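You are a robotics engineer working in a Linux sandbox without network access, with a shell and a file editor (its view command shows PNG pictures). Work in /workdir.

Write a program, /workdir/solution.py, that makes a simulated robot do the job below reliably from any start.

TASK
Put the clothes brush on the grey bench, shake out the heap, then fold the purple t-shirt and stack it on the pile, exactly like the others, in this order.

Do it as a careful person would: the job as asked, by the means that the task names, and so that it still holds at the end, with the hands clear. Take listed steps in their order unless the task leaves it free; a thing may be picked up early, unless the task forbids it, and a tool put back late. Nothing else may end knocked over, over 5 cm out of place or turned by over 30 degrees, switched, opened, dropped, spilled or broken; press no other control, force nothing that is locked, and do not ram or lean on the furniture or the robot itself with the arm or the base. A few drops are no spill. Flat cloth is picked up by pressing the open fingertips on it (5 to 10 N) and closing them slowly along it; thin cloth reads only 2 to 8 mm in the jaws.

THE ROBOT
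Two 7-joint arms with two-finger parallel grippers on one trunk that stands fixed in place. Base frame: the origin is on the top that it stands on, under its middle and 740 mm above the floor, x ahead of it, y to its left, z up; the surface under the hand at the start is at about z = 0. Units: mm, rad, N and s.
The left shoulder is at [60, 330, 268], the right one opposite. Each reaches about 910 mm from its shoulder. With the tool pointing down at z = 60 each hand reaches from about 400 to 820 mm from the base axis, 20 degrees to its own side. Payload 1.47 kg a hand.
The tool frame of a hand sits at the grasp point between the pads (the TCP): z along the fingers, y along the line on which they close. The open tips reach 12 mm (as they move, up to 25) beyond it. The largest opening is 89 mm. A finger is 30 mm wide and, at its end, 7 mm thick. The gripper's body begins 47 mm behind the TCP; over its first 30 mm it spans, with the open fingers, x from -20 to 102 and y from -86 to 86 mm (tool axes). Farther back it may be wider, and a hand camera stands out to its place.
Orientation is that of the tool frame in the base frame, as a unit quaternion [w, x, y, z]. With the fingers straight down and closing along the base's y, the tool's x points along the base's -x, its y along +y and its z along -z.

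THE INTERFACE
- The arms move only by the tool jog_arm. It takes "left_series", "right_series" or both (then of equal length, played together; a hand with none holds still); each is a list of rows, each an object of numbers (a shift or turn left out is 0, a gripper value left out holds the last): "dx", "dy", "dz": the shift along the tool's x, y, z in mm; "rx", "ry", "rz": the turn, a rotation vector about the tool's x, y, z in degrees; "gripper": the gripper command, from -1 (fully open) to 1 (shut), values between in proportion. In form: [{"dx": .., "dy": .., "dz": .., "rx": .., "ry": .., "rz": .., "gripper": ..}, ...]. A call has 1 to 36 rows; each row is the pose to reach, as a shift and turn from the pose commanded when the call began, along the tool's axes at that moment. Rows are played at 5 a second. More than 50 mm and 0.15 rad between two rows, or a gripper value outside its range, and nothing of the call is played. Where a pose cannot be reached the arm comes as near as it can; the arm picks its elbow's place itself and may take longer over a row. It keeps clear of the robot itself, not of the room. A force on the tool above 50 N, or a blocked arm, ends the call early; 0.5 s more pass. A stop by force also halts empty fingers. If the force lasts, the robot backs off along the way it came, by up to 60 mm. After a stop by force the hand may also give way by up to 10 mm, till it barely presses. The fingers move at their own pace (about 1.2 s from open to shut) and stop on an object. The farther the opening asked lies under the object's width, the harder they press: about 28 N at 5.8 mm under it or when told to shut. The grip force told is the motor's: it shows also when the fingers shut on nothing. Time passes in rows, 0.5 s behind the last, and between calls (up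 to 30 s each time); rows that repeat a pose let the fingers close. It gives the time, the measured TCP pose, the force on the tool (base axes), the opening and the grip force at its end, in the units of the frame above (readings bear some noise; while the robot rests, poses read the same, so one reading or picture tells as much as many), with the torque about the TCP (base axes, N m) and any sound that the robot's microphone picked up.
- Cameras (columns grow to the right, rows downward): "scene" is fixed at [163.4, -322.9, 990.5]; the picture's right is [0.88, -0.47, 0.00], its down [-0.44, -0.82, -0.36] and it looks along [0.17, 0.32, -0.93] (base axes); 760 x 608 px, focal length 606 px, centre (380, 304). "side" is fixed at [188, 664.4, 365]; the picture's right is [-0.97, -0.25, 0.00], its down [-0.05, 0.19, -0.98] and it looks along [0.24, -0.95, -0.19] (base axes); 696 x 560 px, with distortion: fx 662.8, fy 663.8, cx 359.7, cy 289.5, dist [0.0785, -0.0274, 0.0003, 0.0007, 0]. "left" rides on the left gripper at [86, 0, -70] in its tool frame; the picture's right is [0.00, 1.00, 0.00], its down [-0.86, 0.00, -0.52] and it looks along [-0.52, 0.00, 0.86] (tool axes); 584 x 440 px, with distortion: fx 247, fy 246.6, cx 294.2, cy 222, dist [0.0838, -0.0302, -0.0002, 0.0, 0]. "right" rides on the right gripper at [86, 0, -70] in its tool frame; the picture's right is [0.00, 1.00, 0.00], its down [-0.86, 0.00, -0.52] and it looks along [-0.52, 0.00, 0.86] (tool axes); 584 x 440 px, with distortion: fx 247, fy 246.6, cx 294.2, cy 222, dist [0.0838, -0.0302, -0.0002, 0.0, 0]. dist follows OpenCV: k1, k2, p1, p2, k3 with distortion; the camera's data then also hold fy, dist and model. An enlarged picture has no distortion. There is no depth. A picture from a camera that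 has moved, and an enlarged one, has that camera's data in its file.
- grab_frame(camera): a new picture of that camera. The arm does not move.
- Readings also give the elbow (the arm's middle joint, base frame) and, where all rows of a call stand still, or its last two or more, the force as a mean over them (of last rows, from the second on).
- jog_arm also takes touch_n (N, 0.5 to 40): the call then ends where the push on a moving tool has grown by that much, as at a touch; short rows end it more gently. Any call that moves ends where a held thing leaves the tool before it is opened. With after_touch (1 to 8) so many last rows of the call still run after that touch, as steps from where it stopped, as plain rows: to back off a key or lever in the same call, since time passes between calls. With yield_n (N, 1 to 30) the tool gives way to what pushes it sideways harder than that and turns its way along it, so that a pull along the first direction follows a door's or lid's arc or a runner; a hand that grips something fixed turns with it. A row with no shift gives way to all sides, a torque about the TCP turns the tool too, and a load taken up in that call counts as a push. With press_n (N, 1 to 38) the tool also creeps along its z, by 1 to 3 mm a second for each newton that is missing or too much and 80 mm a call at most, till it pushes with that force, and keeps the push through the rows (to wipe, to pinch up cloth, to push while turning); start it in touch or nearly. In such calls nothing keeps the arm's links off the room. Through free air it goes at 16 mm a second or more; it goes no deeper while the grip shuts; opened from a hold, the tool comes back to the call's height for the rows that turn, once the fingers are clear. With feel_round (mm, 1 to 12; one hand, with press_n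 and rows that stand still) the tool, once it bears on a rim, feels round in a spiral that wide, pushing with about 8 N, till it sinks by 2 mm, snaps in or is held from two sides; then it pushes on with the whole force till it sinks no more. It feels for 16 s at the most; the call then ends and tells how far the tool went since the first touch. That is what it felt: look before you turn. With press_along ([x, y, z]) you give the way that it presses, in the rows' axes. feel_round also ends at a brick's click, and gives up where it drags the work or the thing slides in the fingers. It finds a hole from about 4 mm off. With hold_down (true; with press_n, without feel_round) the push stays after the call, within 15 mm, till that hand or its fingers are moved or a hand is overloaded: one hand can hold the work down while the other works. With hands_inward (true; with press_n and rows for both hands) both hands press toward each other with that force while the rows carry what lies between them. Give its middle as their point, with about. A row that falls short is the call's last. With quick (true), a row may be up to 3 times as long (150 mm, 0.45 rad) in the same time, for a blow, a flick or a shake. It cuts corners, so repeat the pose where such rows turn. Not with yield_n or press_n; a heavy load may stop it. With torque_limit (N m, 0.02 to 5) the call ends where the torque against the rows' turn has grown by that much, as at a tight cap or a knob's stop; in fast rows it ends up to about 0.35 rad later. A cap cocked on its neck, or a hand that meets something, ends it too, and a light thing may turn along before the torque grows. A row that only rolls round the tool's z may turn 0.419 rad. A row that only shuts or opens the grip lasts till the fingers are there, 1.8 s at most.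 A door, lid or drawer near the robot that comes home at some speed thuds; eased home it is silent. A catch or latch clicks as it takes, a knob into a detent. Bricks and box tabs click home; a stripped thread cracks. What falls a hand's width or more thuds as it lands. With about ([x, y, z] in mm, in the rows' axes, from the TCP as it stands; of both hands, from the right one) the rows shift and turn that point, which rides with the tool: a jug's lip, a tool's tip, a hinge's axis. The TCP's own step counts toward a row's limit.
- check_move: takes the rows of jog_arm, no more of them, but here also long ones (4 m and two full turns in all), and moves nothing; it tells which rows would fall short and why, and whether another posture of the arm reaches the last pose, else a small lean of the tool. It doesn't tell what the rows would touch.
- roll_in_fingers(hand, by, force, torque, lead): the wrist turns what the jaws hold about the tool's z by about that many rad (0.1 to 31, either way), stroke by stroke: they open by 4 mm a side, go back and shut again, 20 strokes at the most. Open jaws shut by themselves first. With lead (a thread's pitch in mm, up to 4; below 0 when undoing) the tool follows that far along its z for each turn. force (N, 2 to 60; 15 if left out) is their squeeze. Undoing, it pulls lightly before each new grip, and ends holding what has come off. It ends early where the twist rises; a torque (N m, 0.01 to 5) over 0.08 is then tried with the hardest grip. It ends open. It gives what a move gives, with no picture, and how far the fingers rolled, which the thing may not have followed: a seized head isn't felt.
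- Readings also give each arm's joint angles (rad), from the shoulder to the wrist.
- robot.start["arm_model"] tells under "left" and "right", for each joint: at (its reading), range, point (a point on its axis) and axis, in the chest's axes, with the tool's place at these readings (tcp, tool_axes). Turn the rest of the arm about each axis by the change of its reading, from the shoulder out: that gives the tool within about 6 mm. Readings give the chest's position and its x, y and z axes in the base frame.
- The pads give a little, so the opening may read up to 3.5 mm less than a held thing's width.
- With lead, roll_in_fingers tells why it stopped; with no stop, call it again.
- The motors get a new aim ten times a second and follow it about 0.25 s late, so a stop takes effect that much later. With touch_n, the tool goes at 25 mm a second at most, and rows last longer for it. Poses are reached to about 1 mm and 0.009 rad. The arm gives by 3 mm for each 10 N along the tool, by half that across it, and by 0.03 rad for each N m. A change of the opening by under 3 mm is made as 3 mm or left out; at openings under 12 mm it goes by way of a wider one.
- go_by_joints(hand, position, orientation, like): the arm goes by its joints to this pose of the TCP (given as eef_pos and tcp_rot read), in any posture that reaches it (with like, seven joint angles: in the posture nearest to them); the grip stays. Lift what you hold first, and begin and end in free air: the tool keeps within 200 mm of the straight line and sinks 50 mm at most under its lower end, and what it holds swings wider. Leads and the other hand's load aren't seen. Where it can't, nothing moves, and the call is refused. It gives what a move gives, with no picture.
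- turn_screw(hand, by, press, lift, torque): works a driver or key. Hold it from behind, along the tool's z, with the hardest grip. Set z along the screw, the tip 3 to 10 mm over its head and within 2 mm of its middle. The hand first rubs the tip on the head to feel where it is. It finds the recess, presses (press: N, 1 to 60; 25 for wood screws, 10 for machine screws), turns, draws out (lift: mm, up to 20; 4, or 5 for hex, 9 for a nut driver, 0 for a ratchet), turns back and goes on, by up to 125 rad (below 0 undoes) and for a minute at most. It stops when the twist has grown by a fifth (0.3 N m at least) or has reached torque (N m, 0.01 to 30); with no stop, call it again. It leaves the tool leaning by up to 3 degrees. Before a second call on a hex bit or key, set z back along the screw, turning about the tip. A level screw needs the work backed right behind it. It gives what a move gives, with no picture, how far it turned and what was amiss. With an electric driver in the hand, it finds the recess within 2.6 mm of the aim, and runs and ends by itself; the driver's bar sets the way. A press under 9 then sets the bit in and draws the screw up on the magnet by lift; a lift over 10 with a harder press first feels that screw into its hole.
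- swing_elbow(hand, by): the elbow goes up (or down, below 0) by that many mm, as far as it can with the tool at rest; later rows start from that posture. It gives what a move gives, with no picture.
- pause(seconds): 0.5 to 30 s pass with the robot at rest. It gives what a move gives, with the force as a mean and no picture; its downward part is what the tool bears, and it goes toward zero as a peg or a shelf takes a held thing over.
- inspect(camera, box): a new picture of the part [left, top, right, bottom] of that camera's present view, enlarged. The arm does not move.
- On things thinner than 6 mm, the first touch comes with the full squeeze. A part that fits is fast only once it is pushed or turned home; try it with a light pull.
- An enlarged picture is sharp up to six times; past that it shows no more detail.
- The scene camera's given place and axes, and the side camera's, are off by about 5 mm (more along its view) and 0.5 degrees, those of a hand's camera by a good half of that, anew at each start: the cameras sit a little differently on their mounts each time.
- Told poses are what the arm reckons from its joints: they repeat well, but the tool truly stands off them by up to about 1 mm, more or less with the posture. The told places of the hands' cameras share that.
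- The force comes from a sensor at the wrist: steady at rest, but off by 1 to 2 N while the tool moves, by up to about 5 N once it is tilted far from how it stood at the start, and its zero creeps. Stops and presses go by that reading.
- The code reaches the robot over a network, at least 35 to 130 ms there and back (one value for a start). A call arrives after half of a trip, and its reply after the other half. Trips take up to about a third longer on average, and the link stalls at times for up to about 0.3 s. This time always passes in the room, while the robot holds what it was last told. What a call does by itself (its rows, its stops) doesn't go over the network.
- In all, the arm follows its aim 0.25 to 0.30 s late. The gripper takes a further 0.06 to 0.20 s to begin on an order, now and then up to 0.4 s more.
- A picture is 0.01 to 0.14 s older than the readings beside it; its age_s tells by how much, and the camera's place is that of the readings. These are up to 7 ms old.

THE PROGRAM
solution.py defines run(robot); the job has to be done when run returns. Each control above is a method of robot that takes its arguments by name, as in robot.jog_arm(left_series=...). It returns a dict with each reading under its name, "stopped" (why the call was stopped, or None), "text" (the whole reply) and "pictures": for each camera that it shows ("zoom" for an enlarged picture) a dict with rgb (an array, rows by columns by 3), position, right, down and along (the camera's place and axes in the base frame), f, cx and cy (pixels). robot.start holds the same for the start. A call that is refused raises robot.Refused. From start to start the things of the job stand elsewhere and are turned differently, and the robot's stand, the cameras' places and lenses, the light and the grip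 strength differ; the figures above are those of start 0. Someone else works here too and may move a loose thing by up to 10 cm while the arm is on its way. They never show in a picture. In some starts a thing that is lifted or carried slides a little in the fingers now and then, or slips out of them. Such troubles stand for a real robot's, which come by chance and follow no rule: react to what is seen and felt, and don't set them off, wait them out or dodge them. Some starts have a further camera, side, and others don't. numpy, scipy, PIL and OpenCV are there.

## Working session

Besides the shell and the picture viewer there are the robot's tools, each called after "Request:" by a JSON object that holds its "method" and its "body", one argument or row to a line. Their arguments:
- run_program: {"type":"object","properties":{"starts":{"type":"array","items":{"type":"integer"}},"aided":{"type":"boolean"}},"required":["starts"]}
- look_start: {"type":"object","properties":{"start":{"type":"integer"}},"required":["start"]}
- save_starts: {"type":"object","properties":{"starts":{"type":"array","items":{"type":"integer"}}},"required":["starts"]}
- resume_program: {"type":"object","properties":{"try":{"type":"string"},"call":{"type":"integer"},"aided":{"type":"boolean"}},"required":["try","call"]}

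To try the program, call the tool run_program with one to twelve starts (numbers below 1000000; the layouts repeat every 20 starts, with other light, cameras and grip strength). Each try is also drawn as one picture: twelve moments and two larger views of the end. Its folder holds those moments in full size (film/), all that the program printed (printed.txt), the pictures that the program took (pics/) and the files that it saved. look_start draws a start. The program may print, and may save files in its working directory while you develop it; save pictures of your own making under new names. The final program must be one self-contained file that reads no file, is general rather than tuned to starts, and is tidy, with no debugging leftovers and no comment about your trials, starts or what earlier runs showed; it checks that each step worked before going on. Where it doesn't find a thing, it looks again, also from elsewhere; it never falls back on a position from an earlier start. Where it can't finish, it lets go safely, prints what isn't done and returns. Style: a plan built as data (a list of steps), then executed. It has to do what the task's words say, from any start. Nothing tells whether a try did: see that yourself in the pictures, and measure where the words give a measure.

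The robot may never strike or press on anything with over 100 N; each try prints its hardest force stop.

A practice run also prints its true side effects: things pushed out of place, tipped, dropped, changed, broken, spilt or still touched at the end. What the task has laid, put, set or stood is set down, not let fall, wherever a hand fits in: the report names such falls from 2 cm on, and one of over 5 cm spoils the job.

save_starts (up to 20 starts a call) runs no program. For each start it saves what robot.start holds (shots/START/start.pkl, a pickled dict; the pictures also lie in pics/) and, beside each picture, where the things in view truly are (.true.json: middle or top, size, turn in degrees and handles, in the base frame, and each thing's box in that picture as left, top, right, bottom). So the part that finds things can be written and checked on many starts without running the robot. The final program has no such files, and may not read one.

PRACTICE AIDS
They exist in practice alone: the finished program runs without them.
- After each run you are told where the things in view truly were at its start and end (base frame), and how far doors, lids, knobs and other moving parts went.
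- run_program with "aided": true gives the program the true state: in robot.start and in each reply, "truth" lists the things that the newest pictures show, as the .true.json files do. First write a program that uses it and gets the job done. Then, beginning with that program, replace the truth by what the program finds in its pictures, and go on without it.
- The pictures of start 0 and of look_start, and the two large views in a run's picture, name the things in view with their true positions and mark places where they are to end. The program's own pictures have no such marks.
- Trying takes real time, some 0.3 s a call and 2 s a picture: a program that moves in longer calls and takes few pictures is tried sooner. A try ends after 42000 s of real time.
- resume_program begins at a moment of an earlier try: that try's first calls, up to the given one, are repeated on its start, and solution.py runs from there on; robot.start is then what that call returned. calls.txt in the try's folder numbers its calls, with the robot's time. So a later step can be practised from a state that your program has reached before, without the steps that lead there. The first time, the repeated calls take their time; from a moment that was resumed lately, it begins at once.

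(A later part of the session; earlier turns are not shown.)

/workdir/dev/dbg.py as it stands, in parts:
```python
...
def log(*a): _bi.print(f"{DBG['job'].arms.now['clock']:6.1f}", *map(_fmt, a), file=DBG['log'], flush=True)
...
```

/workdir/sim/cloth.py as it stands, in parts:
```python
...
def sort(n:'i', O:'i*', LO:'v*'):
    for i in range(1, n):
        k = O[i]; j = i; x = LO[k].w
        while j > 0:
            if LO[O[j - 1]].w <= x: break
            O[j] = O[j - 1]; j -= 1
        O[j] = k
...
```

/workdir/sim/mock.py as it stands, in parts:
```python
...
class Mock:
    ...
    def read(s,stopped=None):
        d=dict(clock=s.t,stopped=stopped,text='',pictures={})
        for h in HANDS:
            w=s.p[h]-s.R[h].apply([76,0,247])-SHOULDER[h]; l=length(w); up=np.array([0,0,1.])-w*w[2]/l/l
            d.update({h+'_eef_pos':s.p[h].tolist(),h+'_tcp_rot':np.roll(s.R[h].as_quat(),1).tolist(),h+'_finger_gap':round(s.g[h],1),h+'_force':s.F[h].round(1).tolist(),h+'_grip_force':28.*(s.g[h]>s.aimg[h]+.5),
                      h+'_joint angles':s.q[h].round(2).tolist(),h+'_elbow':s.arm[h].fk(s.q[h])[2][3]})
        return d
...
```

View /tmp/m.png

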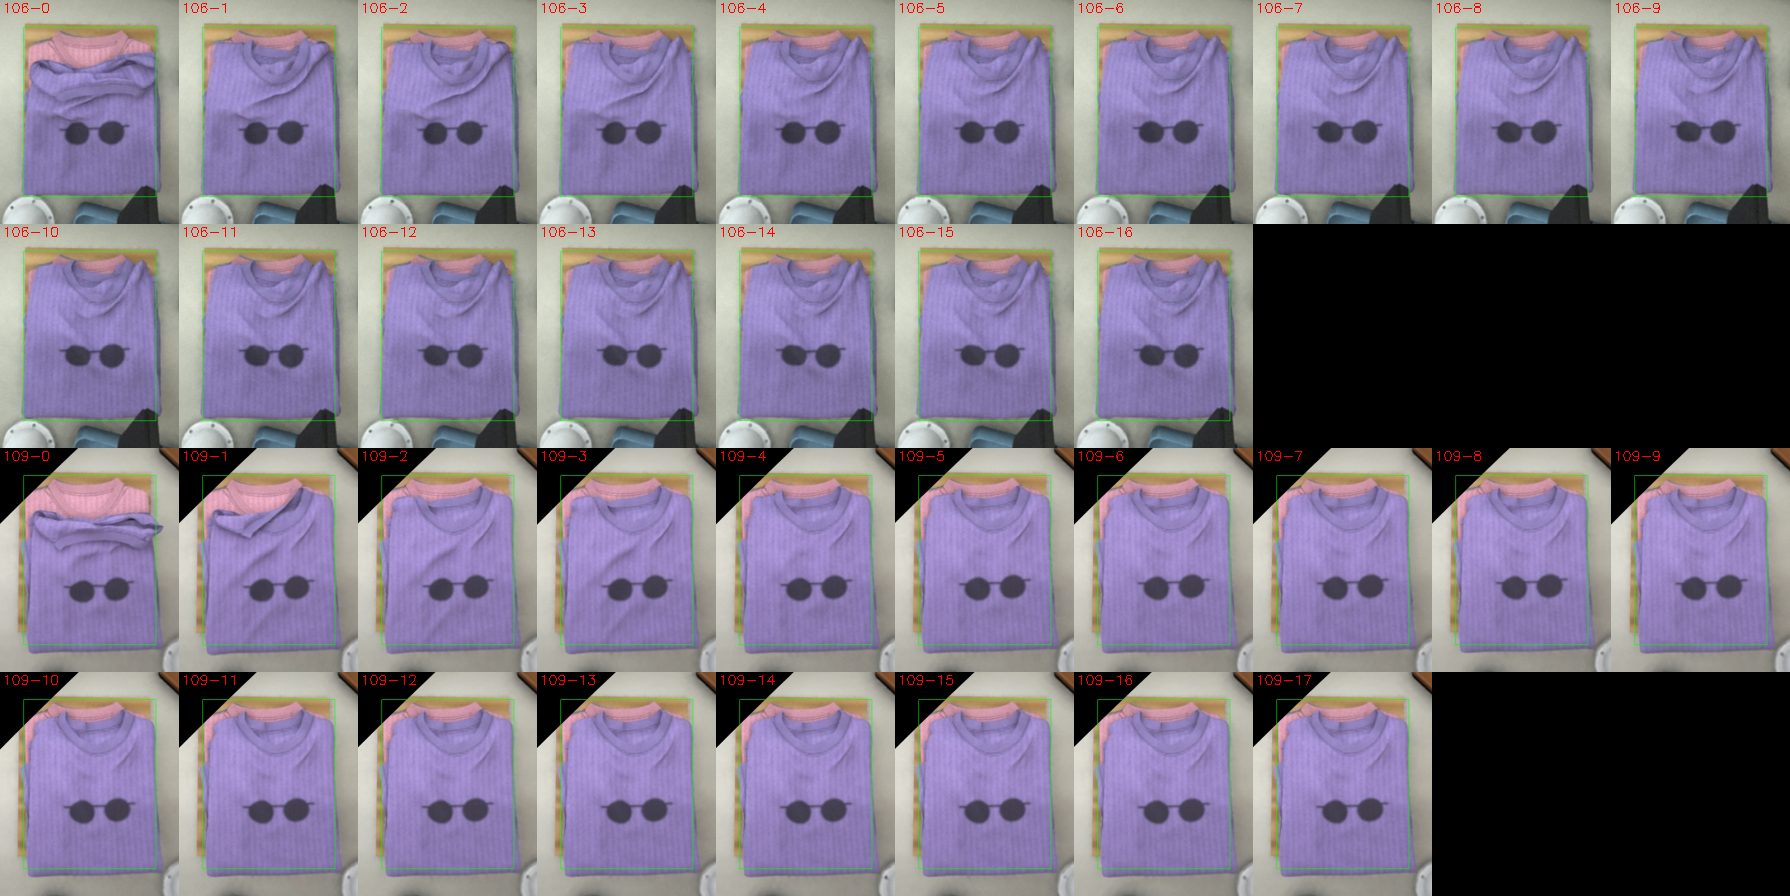

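```bash
cd /workdir; for s in 100 106 107 108 109 110 112 119; do echo == $s; python3 - $s <<'EOF'
import sys,re
L=open(f'/workdir/runs/031_start{sys.argv[1]}/log.txt').read().split('\n'); n=0
for i,l in enumerate(L):
    if '> stroke' in l:
        n+=1
        if n>7: break
        before=[x for x in L[:i] if '< see_shoulders' in x][-1:] or ['shoulders']; after=[x for x in L[i:] if '< see_shoulders' in x][:1] or ['shoulders']
        f=lambda x:re.search(r'\| \w \[.*?, .*?, (.*?), (.*?), (.*?)\].*?F(\[.*?\])',x).group(1,3,4)
        print(l[:6],l.split('stroke')[1],*f(L[i+1]),'->',*f(L[i+2]),before[0].split('{')[-1],after[0].split('{')[-1])
EOF
done
```

```text
== 100
 517.2  (right, 59.0, [33.7, 7.2])  59 0 [-1.2, 0.5, 1.5] -> 54 0 [-0.6, 0.2, 0.4] 1: 147.4, -1: 153.5}) 1: 158.5, -1: 157.3})
 527.5  (right, 59.0, [24.6, -7.1])  58 0 [-0.3, 0.0, 0.0] -> 51 0 [-1.2, 0.9, 1.0] 1: 158.5, -1: 157.3}) 1: 159.0, -1: 168.9})
 539.5  (right, 59.0, [23.8, 5.1])  60 0 [-0.6, 0.3, 0.1] -> 53 0 [-0.8, -0.2, 0.2] 1: 159.0, -1: 168.9}) 1: 163.5, -1: 170.5})
 549.4  (right, 59.0, [20.4, 4.3])  59 0 [-0.2, 0.1, 0.0] -> 52 0 [-0.4, -0.2, 0.3] 1: 163.5, -1: 170.5}) 1: 165.2, -1: 170.8})
 864.1  (left, 11, (-44.1, 0))  11 0 [0.6, 0.9, 0.2] -> 9 0 [3.4, 0.6, 3.4] 1: 165.2, -1: 170.8}) 1: 118.0, -1: 121.0})
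 995.0  (right, 59.0, [53.9, 11.0])  60 0 [-0.9, -0.5, 1.9] -> 57 0 [-1.4, 0.2, 0.9] 1: 118.1, -1: 121.3}) 1: 144.4, -1: 149.1})
1007.1  (right, 59.0, [38.2, 7.8])  58 0 [-1.1, -0.7, 1.0] -> 54 0 [-0.8, 0.2, -0.5] 1: 144.4, -1: 149.1}) 1: 164.6, -1: 153.0})
== 106
 575.2  (left, 11, (-46.6, 0))  11 0 [0.6, 0.2, 1.2] -> 9 0 [1.7, 0.2, 2.6] shoulders 1: 107.4, -1: 123.8})
 718.5  (right, 59.0, [36.6, 0.3])  60 0 [0.3, -0.5, 0.8] -> 53 0 [0.3, -0.5, 0.7] 1: 149.8, -1: 149.4}) 1: 151.2, -1: 158.0})
 730.4  (right, 59.0, [30.7, 16.7])  59 0 [0.2, -0.7, 1.2] -> 52 0 [0.4, -0.5, 0.3] 1: 151.2, -1: 158.0}) 1: 153.4, -1: 158.1})
 741.6  (right, 59.0, [29.1, 15.8])  59 0 [0.4, 0.0, 0.5] -> 52 0 [0.2, -0.4, 0.3] 1: 153.4, -1: 158.1}) 1: 154.0, -1: 158.0})
 751.6  (right, 59.0, [28.8, 15.6])  61 0 [0.7, 0.1, 0.0] -> 53 0 [0.3, -0.4, 0.4] 1: 154.0, -1: 158.0}) 1: 155.5, -1: 158.4})
 761.6  (right, 59.0, [27.6, 15.0])  59 0 [0.6, -0.2, 0.3] -> 52 0 [0.1, -0.4, 0.2] 1: 155.5, -1: 158.4}) 1: 155.0, -1: 158.5})
 773.0  (right, 59.0, [28.3, 15.4])  59 0 [0.3, -0.4, 0.4] -> 52 0 [0.2, -0.3, 0.6] 1: 155.0, -1: 158.5}) 1: 156.0, -1: 157.8})
== 107
 518.0  (right, 59.0, [25.3, 3.1])  60 0 [-0.3, -0.7, 0.3] -> 55 2 [-1.6, -1.0, 2.1] 1: 156.9, -1: 161.6}) 1: 170.5, -1: 166.3})
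 527.7  (right, 59.0, [17.8, -6.8])  60 0 [0.2, -0.6, -0.4] -> 51 0 [-0.6, -0.5, 0.3] 1: 170.5, -1: 166.3}) 1: 169.6, -1: 172.4})
== 108
 556.2  (right, 59.0, [39.0, -2.4])  59 0 [-0.1, 0.0, 1.0] -> 53 0 [-0.3, -0.2, 0.7] 1: 140.1, -1: 136.9}) 1: 139.3, -1: 139.9})
 567.3  (right, 59.0, [33.4, 15.2])  61 0 [0.3, 0.2, 1.3] -> 54 0 [-0.1, 0.0, 0.3] 1: 139.3, -1: 139.9}) 1: 143.1, -1: 142.1})
 577.9  (right, 59.0, [33.9, -2.1])  60 0 [0.0, -0.1, 0.8] -> 52 0 [0.0, 0.3, 0.6] 1: 143.1, -1: 142.1}) 1: 145.9, -1: 144.9})
 588.5  (right, 59.0, [31.0, -1.9])  59 0 [0.1, -0.1, 0.4] -> 53 0 [0.0, -0.2, 1.0] 1: 145.9, -1: 144.9}) 1: 144.4, -1: 145.2})
 598.9  (right, 59.0, [28.7, 13.1])  58 0 [-0.4, -0.2, 0.7] -> 53 0 [-0.8, -0.7, 1.2] 1: 144.4, -1: 145.2}) 1: 156.0, -1: 147.5})
 610.9  (right, 59.0, [28.4, -1.7])  59 0 [0.2, -0.1, 0.5] -> 52 0 [0.2, -0.1, 0.7] 1: 156.0, -1: 147.5}) 1: 157.0, -1: 146.6})
== 109
 481.9  (right, 59.0, [39.5, 8.4])  59 0 [0.2, 0.7, -0.1] -> 48 0 [-0.1, 0.5, 0.0] 1: 135.7, -1: 150.8}) 1: 143.6, -1: 150.6})
 492.7  (right, 59.0, [31.7, 6.7])  59 0 [0.2, 0.3, -0.4] -> 50 0 [-0.3, 0.4, -0.1] 1: 143.6, -1: 150.6}) 1: 145.7, -1: 151.5})
 504.0  (right, 59.0, [30.2, 6.4])  58 0 [0.0, 0.2, 0.1] -> 50 0 [-0.4, 0.4, 0.2] 1: 145.7, -1: 151.5}) 1: 144.9, -1: 151.0})
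 514.9  (right, 59.0, [30.8, 6.6])  61 0 [0.1, 0.4, -0.1] -> 49 0 [-0.5, 0.4, 0.2] 1: 144.9, -1: 151.0}) 1: 144.9, -1: 151.4})
 525.1  (right, 59.0, [31.0, 6.6])  59 0 [0.0, 0.3, -0.1] -> 50 1 [-0.8, 0.3, 0.4] 1: 144.9, -1: 151.4}) 1: 145.7, -1: 151.0})
 537.0  (right, 59.0, [30.7, 6.5])  58 0 [0.0, 0.1, -0.1] -> 49 0 [-0.8, 0.3, 0.7] 1: 145.7, -1: 151.0}) 1: 143.4, -1: 149.2})
 547.9  (right, 59.0, [32.0, 6.8])  60 0 [0.0, 0.2, -0.2] -> 50 0 [-0.4, -0.1, 0.7] 1: 143.4, -1: 149.2}) 1: 146.6, -1: 151.4})
== 110
 673.7  (left, 11, (-54.2, 0))  12 0 [-0.4, 0.2, 1.0] -> 9 0 [1.3, -0.2, 2.3] shoulders 1: 118.9, -1: 117.5})
 706.9  (left, 11, (-40.3, 0))  10 0 [0.1, 0.4, 0.4] -> 7 0 [1.5, 0.2, 2.9] shoulders 1: 118.9, -1: 117.5})
 847.3  (right, 59.0, [20.5, -10.5])  58 0 [0.3, -0.3, 0.4] -> 54 0 [-0.3, 0.2, 0.1] 1: 161.2, -1: 161.2}) 1: 161.1, -1: 164.7})
 858.0  (right, 59.0, [23.6, 0.4])  58 0 [0.0, -0.5, 0.6] -> 53 0 [-0.7, -0.4, 1.0] 1: 161.1, -1: 164.7}) 1: 171.1, -1: 169.0})
== 112
 512.3  (right, 59.0, [53.6, -7.1])  59 0 [0.5, 0.3, 1.8] -> 51 0 [-0.1, 0.2, 0.0] 1: 131.2, -1: 126.4}) 1: 131.5, -1: 130.1})
 525.4  (right, 59.0, [49.8, -6.6])  58 0 [0.3, -0.1, 2.4] -> 51 0 [-0.1, 0.0, -0.2] 1: 131.5, -1: 130.1}) 1: 130.9, -1: 143.5})
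 537.4  (right, 59.0, [46.1, 17.2])  60 0 [0.0, 0.3, 2.9] -> 55 0 [0.0, -0.5, 0.1] 1: 130.9, -1: 143.5}) 1: 137.6, -1: 143.4})
 549.8  (right, 59.0, [39.8, 14.9])  60 0 [-0.5, 0.1, 2.3] -> 58 0 [-0.2, -0.5, 0.8] 1: 137.6, -1: 143.4}) 1: 154.4, -1: 147.5})
 561.2  (right, 59.0, [33.3, -4.4])  61 0 [0.2, 0.1, -0.1] -> 52 0 [-0.1, -0.1, -0.1] 1: 154.4, -1: 147.5}) 1: 153.8, -1: 149.4})
 571.2  (right, 59.0, [31.7, -4.2])  60 0 [0.5, 0.0, 0.2] -> 53 0 [0.2, -0.1, 0.2] 1: 153.8, -1: 149.4}) 1: 155.2, -1: 152.4})
== 119
 723.7  (right, 59.0, [52.2, 1.8])  61 0 [-0.1, 0.2, 1.6] -> 55 0 [0.1, 0.1, 0.1] 1: 137.7, -1: 148.9}) 1: 171.9, -1: 162.0})
 735.2  (right, 59.0, [25.2, -12.3])  58 0 [0.4, 0.2, 0.0] -> 51 0 [-0.3, 0.5, 0.6] 1: 171.9, -1: 162.0}) 1: 172.9, -1: 166.6})
 747.8  (right, 59.0, [21.3, -10.4])  58 0 [0.1, 0.4, 0.0] -> 51 0 [-0.3, 0.8, 0.4] 1: 172.9, -1: 166.6}) 1: 170.8, -1: 177.1})
 758.8  (right, 59.0, [21.0, 0.7])  60 0 [0.3, 0.0, 0.2] -> 54 0 [0.0, 0.2, -0.2] 1: 170.8, -1: 177.1}) 1: 174.0, -1: 176.3})
```

```bash
cd /workdir; cat > dev/laid.py <<'EOF'
import sys,re,glob,ast,numpy as np
for d in sorted(glob.glob(f'/workdir/runs/{sys.argv[1]}_start*')):
    L=open(d+'/log.txt').read().split('\n')
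    for i,l in enumerate(L):
        if '< touch_down' in l:
            pk=[x for x in L[:i] if '> check_shape' in x][-2:]; sz=[re.search(r'\], (\(.*?\))',x)[1] for x in pk]
            gaps=re.findall(r'gap (\S+)',[x for x in L[:i] if ' jog ' in x][-1])
            T=[x for x in L[i:] if 'TRUE {' in x]; sm=[k for k in range(i,len(L)) if '===== smooth' in L[k]]
            def t(x):
                v=ast.literal_eval(re.sub(r'(\w+):',r'"\1":',x.split('TRUE ')[1])); c=np.array(v['corners']); n=c[c[:,0]<0]; f=c[c[:,0]>0]
                return f"near {np.sort(n[:,0])} mid {n[:,1].mean():.0f}/{f[:,1].mean():.0f} W {np.ptp(n[:,1]):.0f} hem {np.array(v['own_corners'])[:2,0]} neck {v['neck']}"
            s=[x for x in L[sm[0]:] if '< see_shoulders' in x][0].split('shoulders')[1] if sm else ''
            print(d[-3:],l.split()[-1],*sz,gaps,t([x for x in L[sm[0]:] if 'TRUE {' in x][0]) if T and sm else '',s)
EOF
python3 dev/laid.py 031; cat dev/story.py | head -30
```

```text
100 -198.0 (680.2, 298.1) (370.1, 304.3) ['12.4', '11.2'] near [-177. -164.] mid -14/-10 W 295 hem [116.  85.] neck [125.0, 8.0]  ([162.5, -11.7], {1: 147.4, -1: 153.5})
100 -200.0 (689.3, 291.9) (372.6, 298.4) ['11.6', '10.8'] near [-175. -170.] mid -20/-6 W 287 hem [119. 112.] neck [48.0, 13.0]  ([145.4, -5.1], {1: 118.1, -1: 121.3})
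106 -162.0 (683.6, 285.7) (379.0, 297.6) ['8.8', '10.5'] near [-178. -174.] mid -8/-18 W 289 hem [ 85. 122.] neck [134.0, -26.0]  ([161.4, -5.8], {1: 149.8, -1: 149.4})
107 -176.0 (686.2, 290.2) (382.7, 294.5) ['9.6', '11.2'] near [-176. -169.] mid -5/11 W 284 hem [126. 102.] neck [155.0, 14.0]  ([150.7, -4.7], {1: 156.9, -1: 161.6})
108 -200.0 (679.3, 295.9) (359.8, 292.0) ['11.6', '9.2'] near [-201. -191.] mid 9/2 W 300 hem [85. 91.] neck [130.0, 12.0]  ([135.3, 5.7], {1: 140.1, -1: 136.9})
109 -200.0 (681.3, 290.2) (365.8, 294.0) ['13.9', '10.6'] near [-202. -188.] mid -11/-14 W 284 hem [90. 68.] neck [136.0, -8.0]  ([145.1, 0.3], {1: 135.7, -1: 150.8})
110 -200.0 (678.0, 274.2) (374.6, 302.3) ['10.5', '10.0'] near [-172. -171.] mid -7/-6 W 302 hem [111. 116.] neck [144.0, 3.0]  ([167.9, -3.5], {1: 161.2, -1: 161.2})
112 -172.0 (689.3, 301.9) (367.3, 299.5) ['8.8', '8.0'] near [-185. -149.] mid 21/-14 W 280 hem [116.  91.] neck [32.0, -1.0]  ([152.8, -4.7], {1: 131.2, -1: 126.4})
118 -200.0 (682.9, 298.5) (380.4, 302.3) ['9.1', '10.4'] near [-175. -173.] mid -2/-4 W 301 hem [110. 103.] neck [159.0, -7.0]  ([169.8, -5.5], {1: 174.9, -1: 169.9})
119 -200.0 (681.8, 295.8) (377.3, 302.5) ['10.3', '8.8'] near [-158. -149.] mid -0/0 W 287 hem [123. 102.] neck [83.0, -20.0]  ([157.5, -5.6], {1: 137.7, -1: 148.9})
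# story.py run start... : compact sequence of events
import sys,re,ast
for s in sys.argv[2:]:
    out=[]
    for l in open(f'/workdir/runs/{sys.argv[1]}_start{s}/log.txt'):
        t=(l.split() or [''])[0]
        if '=====' in l and not any(k in l for k in ('look over','brush','make room')): out.append('\n  ['+re.sub(r'the |fold ','',l.split('=====')[1].split('real')[0].strip())[:11]+' '+t.split('.')[0]+'s '+l.split('real')[1].split()[0]+'m]')
        elif '!!!!!' in l: out.append('!!'+l.split('(',1)[1][1:42])
        elif '> shake_and_trail' in l: out.append('shk'+l.split('(')[1][:3])
        elif '> stretch' in l: out.append('str')
        elif '> lay_away' in l: out.append('away')
        elif '> lay_toward' in l: out.append('toward')
        elif ' FIT ' in l:
            m=re.search(r'FIT (\d+) (\S+) held (\[\[.*?\]\]) up (\w+) ends (\S+)',l); h=ast.literal_eval(m[3])
            out.append(f"d{m[1]}<{float(m[2]):.0f} {h[0][0]:.0f},{h[0][1]:.0f}/{h[1][0]:.0f},{h[1][1]:.0f}{' U' if m[4]=='True' else ''}{' E' if m[5]!='None' else ''}>")
    print(s,' '.join(out))
```

```bash
cd /workdir; python3 dev/story.py 031 100 104 106 107 108 109 110 111 112 114 118 119 | grep -v "take hem\|hem over\|check folde\|take folde\|stack it\|unroll\|clear\|put tray\|check pile\|second\|tidy"
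```

```text
100 !!the fingers did not close on the thing')  
  [shake out h 104s 2m] shk740 shk840 str away 
  [spread shir 230s 41m] d7<948 165,344/648,-229> str toward d10<670 56,-148/607,-217 E> 
  [first side 279s 53m] str toward d13<855 16,-113/651,-146 U E> str toward d15<797 34,-144/663,-126 E> 
  [smooth shou 511s 109m] 
  [shake out h 561s 117m] shk740 shk840 str away 
  [spread shir 707s 154m] d35<519 195,298/658,-250> str toward d37<679 65,-152/652,-230 E> 
  [first side 755s 168m] str toward d39<998 43,-108/652,-135 E> str toward d41<995 40,-160/656,-134 E> 
  [smooth shou 987s 223m] 
104 
  [shake out h 82s 2m] shk740 shk840 str away 
  [spread shir 211s 42m] d9<735 593,-109/90,253> !!no corners of the shirt can be made out t 
  [shake out h 234s 43m] shk840 str !!what was held slipped out of the fingers' 
  [shake out h 309s 66m] !!the purple t-shirt is not in sight') 
 
  [shake out h 336s 67m] !!the purple t-shirt is not in sight') 
 
  [shake out h 359s 67m] !!the purple t-shirt is not in sight') 
 
  [shake out h 380s 68m] !!the purple t-shirt is not in sight') 
 
  [shake out h 404s 68m] !!the purple t-shirt is not in sight') 
 
106 
  [shake out h 81s 2m] shk740 shk840 str away 
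  [spread shir 218s 40m] d9<747 610,191/56,-232> !!no corners of the shirt can be made out t 
  [shake out h 254s 41m] shk840 str away 
  [spread shir 313s 63m] d14<457 121,312/494,-277> !!no corners of the shirt can be made out t 
  [shake out h 344s 64m] shk840 str away 
  [spread shir 413s 85m] d19<744 124,307/620,-235 U> str toward d22<728 88,-198/683,-182 U E> 
  [first side 487s 100m] str toward d25<968 31,-142/656,-160 E> 
  [smooth shou 712s 148m] !!the shoulders do not come to lie even') 
 
  [smooth shou 798s 162m] !!the shoulders do not come to lie even') 
 
  [shake out h 882s 180m] shk740 shk840 str away 
  [spread shir 1033s 212m] d61<994 641,201/155,-363 U> !!no corners of the shirt can be made out t 
  [shake out h 1062s 212m] shk840 str away 
  [spread shir 1117s 231m] d66<390 622,-203/70,180> !!no corners of the shirt can be made out t 
  [shake out h 1145s 232m] shk840 str away 
  [spread shir 1203s 250m] d71<126 616,-151/55,253> !!no corners of the shirt can be made out t 
  [shake out h 1234s 251m] shk840 str away 
  [spread shir 1302s 268m] d76<609 145,340/680,-200 U>
107 
  [shake out h 85s 2m] shk740 shk840 str away 
  [spread shir 233s 46m] d9<527 109,336/685,-205 U> str toward d12<670 75,-130/622,-222 U E> 
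  [first side 309s 63m] str toward d15<874 36,-146/648,-136 E> 
  [smooth shou 511s 112m] 
108 !!the fingers did not close on the thing')  
  [shake out h 90s 2m] shk740 shk840 str away 
  [spread shir 204s 42m] d9<-45 472,-207/134,295 U> !!no corners of the shirt can be made out t 
  [shake out h 230s 42m] shk840 str away 
  [spread shir 296s 69m] d14<916 140,298/653,-239> str toward d17<848 51,-174/661,-190 U E> 
  [first side 356s 80m] str toward d20<1060 29,-142/645,-145 E> 
  [smooth shou 550s 124m] 
109 
  [shake out h 76s 2m] shk740 shk840 str away 
  [spread shir 205s 39m] d9<879 106,-345/656,193 U> str toward d13<772 79,-198/644,-190 U E> 
  [first side 270s 52m] str toward d16<980 26,-133/650,-132 E> 
  [smooth shou 475s 101m] !!the shoulders do not come to lie even') 
 
  [smooth shou 563s 115m] !!the shoulders do not come to lie even') 
 
  [shake out h 658s 127m] shk740 shk840 str away 
  [spread shir 813s 169m] d49<532 32,-91/649,210> str toward d52<72 192,214/591,-213> str away d56<138 175,303/548,-222> str toward d60<133 50,141/473,-191> str toward d63<186 635,-10/-1,20> !!no corners of the shirt can be made out t 
  [shake out h 1036s 223m] shk840 shk840 shk840 str away 
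  [spread shir 1201s 269m] d74<366 117,-252/585,247>
110 
  [shake out h 82s 2m] shk740 shk840 str away 
  [spread shir 207s 40m] d9<836 148,299/645,-211> !!the fingers did not shut on the cloth') 
 
  [shake out h 265s 50m] shk840 str away 
  [spread shir 352s 72m] d17<751 133,351/611,-244 U> str toward d20<412 83,-138/615,-144 U> str toward d23<241 240,267/283,-265> str away d27<606 23,133/605,-227> str toward d30<894 52,-143/646,-181 E> 
  [first side 557s 122m] str toward d33<834 44,-138/660,-91 U E> str toward d36<825 42,-141/654,-126 E> 
  [smooth shou 842s 182m] 
111 
  [shake out h 79s 2m] shk740 shk840 str away 
  [spread shir 209s 42m] d9<762 169,366/655,-180> str toward d13<433 70,-199/603,-164> str toward d17<876 50,-162/654,-232 U E> 
  [first side 314s 66m] str toward d21<528 8,-11/608,-216 E> str toward d24<800 -33,27/624,-134> !!the shirt does not lie spread') 
 
  [spread shir 416s 86m] d27<832 -32,27/625,-134> str toward d31<314 612,160/24,99> !!no corners of the shirt can be made out t 
  [shake out h 503s 104m] shk840 str away 
  [spread shir 556s 121m] d36<239 634,322/138,-201> !!no corners of the shirt can be made out t 
  [shake out h 579s 121m] shk840 str away 
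  [spread shir 645s 142m] d41<270 101,-213/590,280> str away d45<332 44,194/619,-287 U> str toward str toward d53<492 58,-122/635,-187 U> str toward d57<362 12,39/554,-207> str toward !!the shirt does not come to lie flat') 
 
  [shake out h 902s 204m] shk840 str away 
  [spread shir 975s 221m] d64<408 -7,-104/654,137 U> str toward d68<343 88,-66/628,-189 U> str toward d72<421 46,-95/626,-161> str toward d76<421 57,-75/624,-179 U> str toward d80<376 51,-18/604,-202> str toward
112 !!the fingers did not close on the thing')  
  [shake out h 107s 2m] shk740 shk840 str away 
  [spread shir 231s 39m] d7<820 181,347/674,-232> str toward d9<307 109,-246/648,-122 E> 
  [first side 279s 52m] str toward d11<706 19,-86/649,-140 E> str toward d13<881 19,-130/648,-146 E> 
  [smooth shou 505s 107m] 
  [shake out h 583s 119m] shk740 shk840 str away 
  [spread shir 730s 154m] d36<749 611,216/58,-251 U> !!no corners of the shirt can be made out t 
  [shake out h 756s 154m] shk840 str away 
  [spread shir 823s 178m] d39<660 104,-251/618,260> str toward d41<516 64,-82/636,-196 U E> 
  [first side 881s 193m] str toward d43<746 7,3/633,-157> !!the shirt does not lie spread') 
 
  [spread shir 933s 201m] d45<754 8,4/634,-157> str toward d47<415 18,-25/582,-211 U E> 
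  [first side 981s 212m] str toward d49<664 9,36/623,-151 U> !!the shirt does not lie spread') 
 
  [spread shir 1032s 221m] d51<676 7,41/619,-152 U> str toward d53<236 15,-64/581,-219 E> 
  [first side 1080s 231m] str toward d55<896 1,9/630,-149 U> !!the shirt does not lie spread') 
 
  [shake out h 1130s 240m] shk840 str away 
  [spread shir 1210s 256m] d62<-467 705,174/24,-80 U> !!no corners of the shirt can be made out t 
  [shake out h 1238s 257m] shk840 shk840
114 
  [shake out h 86s 2m] shk740 shk840 shk840 str away 
  [spread shir 260s 60m] d12<520 37,146/684,-184> str toward d14<714 61,-148/639,-217 U E> 
  [first side 324s 75m] str toward d16<494 23,-93/645,-184 E> str toward d19<709 38,-90/646,-140 U E> str toward d22<649 16,-50/618,-136 E> str toward d25<830 10,-18/634,-131> !!the first side does not fold') 
 
  [spread shir 492s 113m] d28<823 10,-19/633,-131> str toward d31<369 65,-82/616,-169> str toward d34<565 22,9/598,-207 E> 
  [first side 607s 139m] str toward d37<644 10,1/612,-140> !!the shirt does not lie spread') 
 
  [spread shir 659s 148m] d40<641 11,2/612,-140> str toward d43<505 27,-68/613,-208> str toward d45<412 83,-88/621,-165 U> !!no corners of the shirt can be made out t 
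  [shake out h 782s 183m] shk840 str away 
  [spread shir 857s 199m] d52<400 628,-182/6,158 U> !!no corners of the shirt can be made out t 
  [shake out h 879s 200m] shk840 str away 
  [spread shir 942s 221m] d55<708 43,-63/653,130 U> str toward d57<1010 43,-197/660,-148 U E> 
  [first side 986s 232m] str toward d60<915 34,-129/651,-139 E> str toward d63<979 34,-119/646,-149 E> str toward d66<996 31,-142/647,-136 E> 
118 
  [shake out h 81s 2m] shk740 shk840 str away 
  [spread shir 211s 41m] d9<832 190,-347/677,222 U> str toward d12<792 102,-214/668,-182 U E> 
  [first side 280s 57m] str toward d15<957 27,-151/650,-166 E> 
  [smooth shou 482s 109m] 
119 
  [shake out h 88s 2m] shk740 shk840 str away 
  [spread shir 204s 44m] d7<235 44,121/666,-247> str toward d9<-173 190,176/189,-377> !!no corners of the shirt can be made out t 
  [shake out h 259s 56m] shk840 str away 
  [spread shir 328s 93m] d12<296 652,-202/52,187> !!no corners of the shirt can be made out t 
  [shake out h 342s 93m] shk840 str away 
  [spread shir 405s 112m] d15<1019 234,-329/198,360> str away d17<778 117,321/588,-217> str toward d19<186 42,-165/575,-202> str toward d21<724 84,-151/636,-175 U E> 
  [first side 523s 144m] str toward d23<1030 27,-128/644,-138 E> 
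  [smooth shou 717s 192m] 
```

```bash
cd /workdir; ls; wc -l dev/p?.py
```

```text
__pycache__
dev
dev_013
dev_015
dev_017
dev_026
dev_031
dev_v1
pics
runs
shots
sim
solution.py
start0
tab.py
  410 dev/p1.py
  183 dev/p2.py
  274 dev/p3.py
  779 dev/p4.py
 1646 total
```

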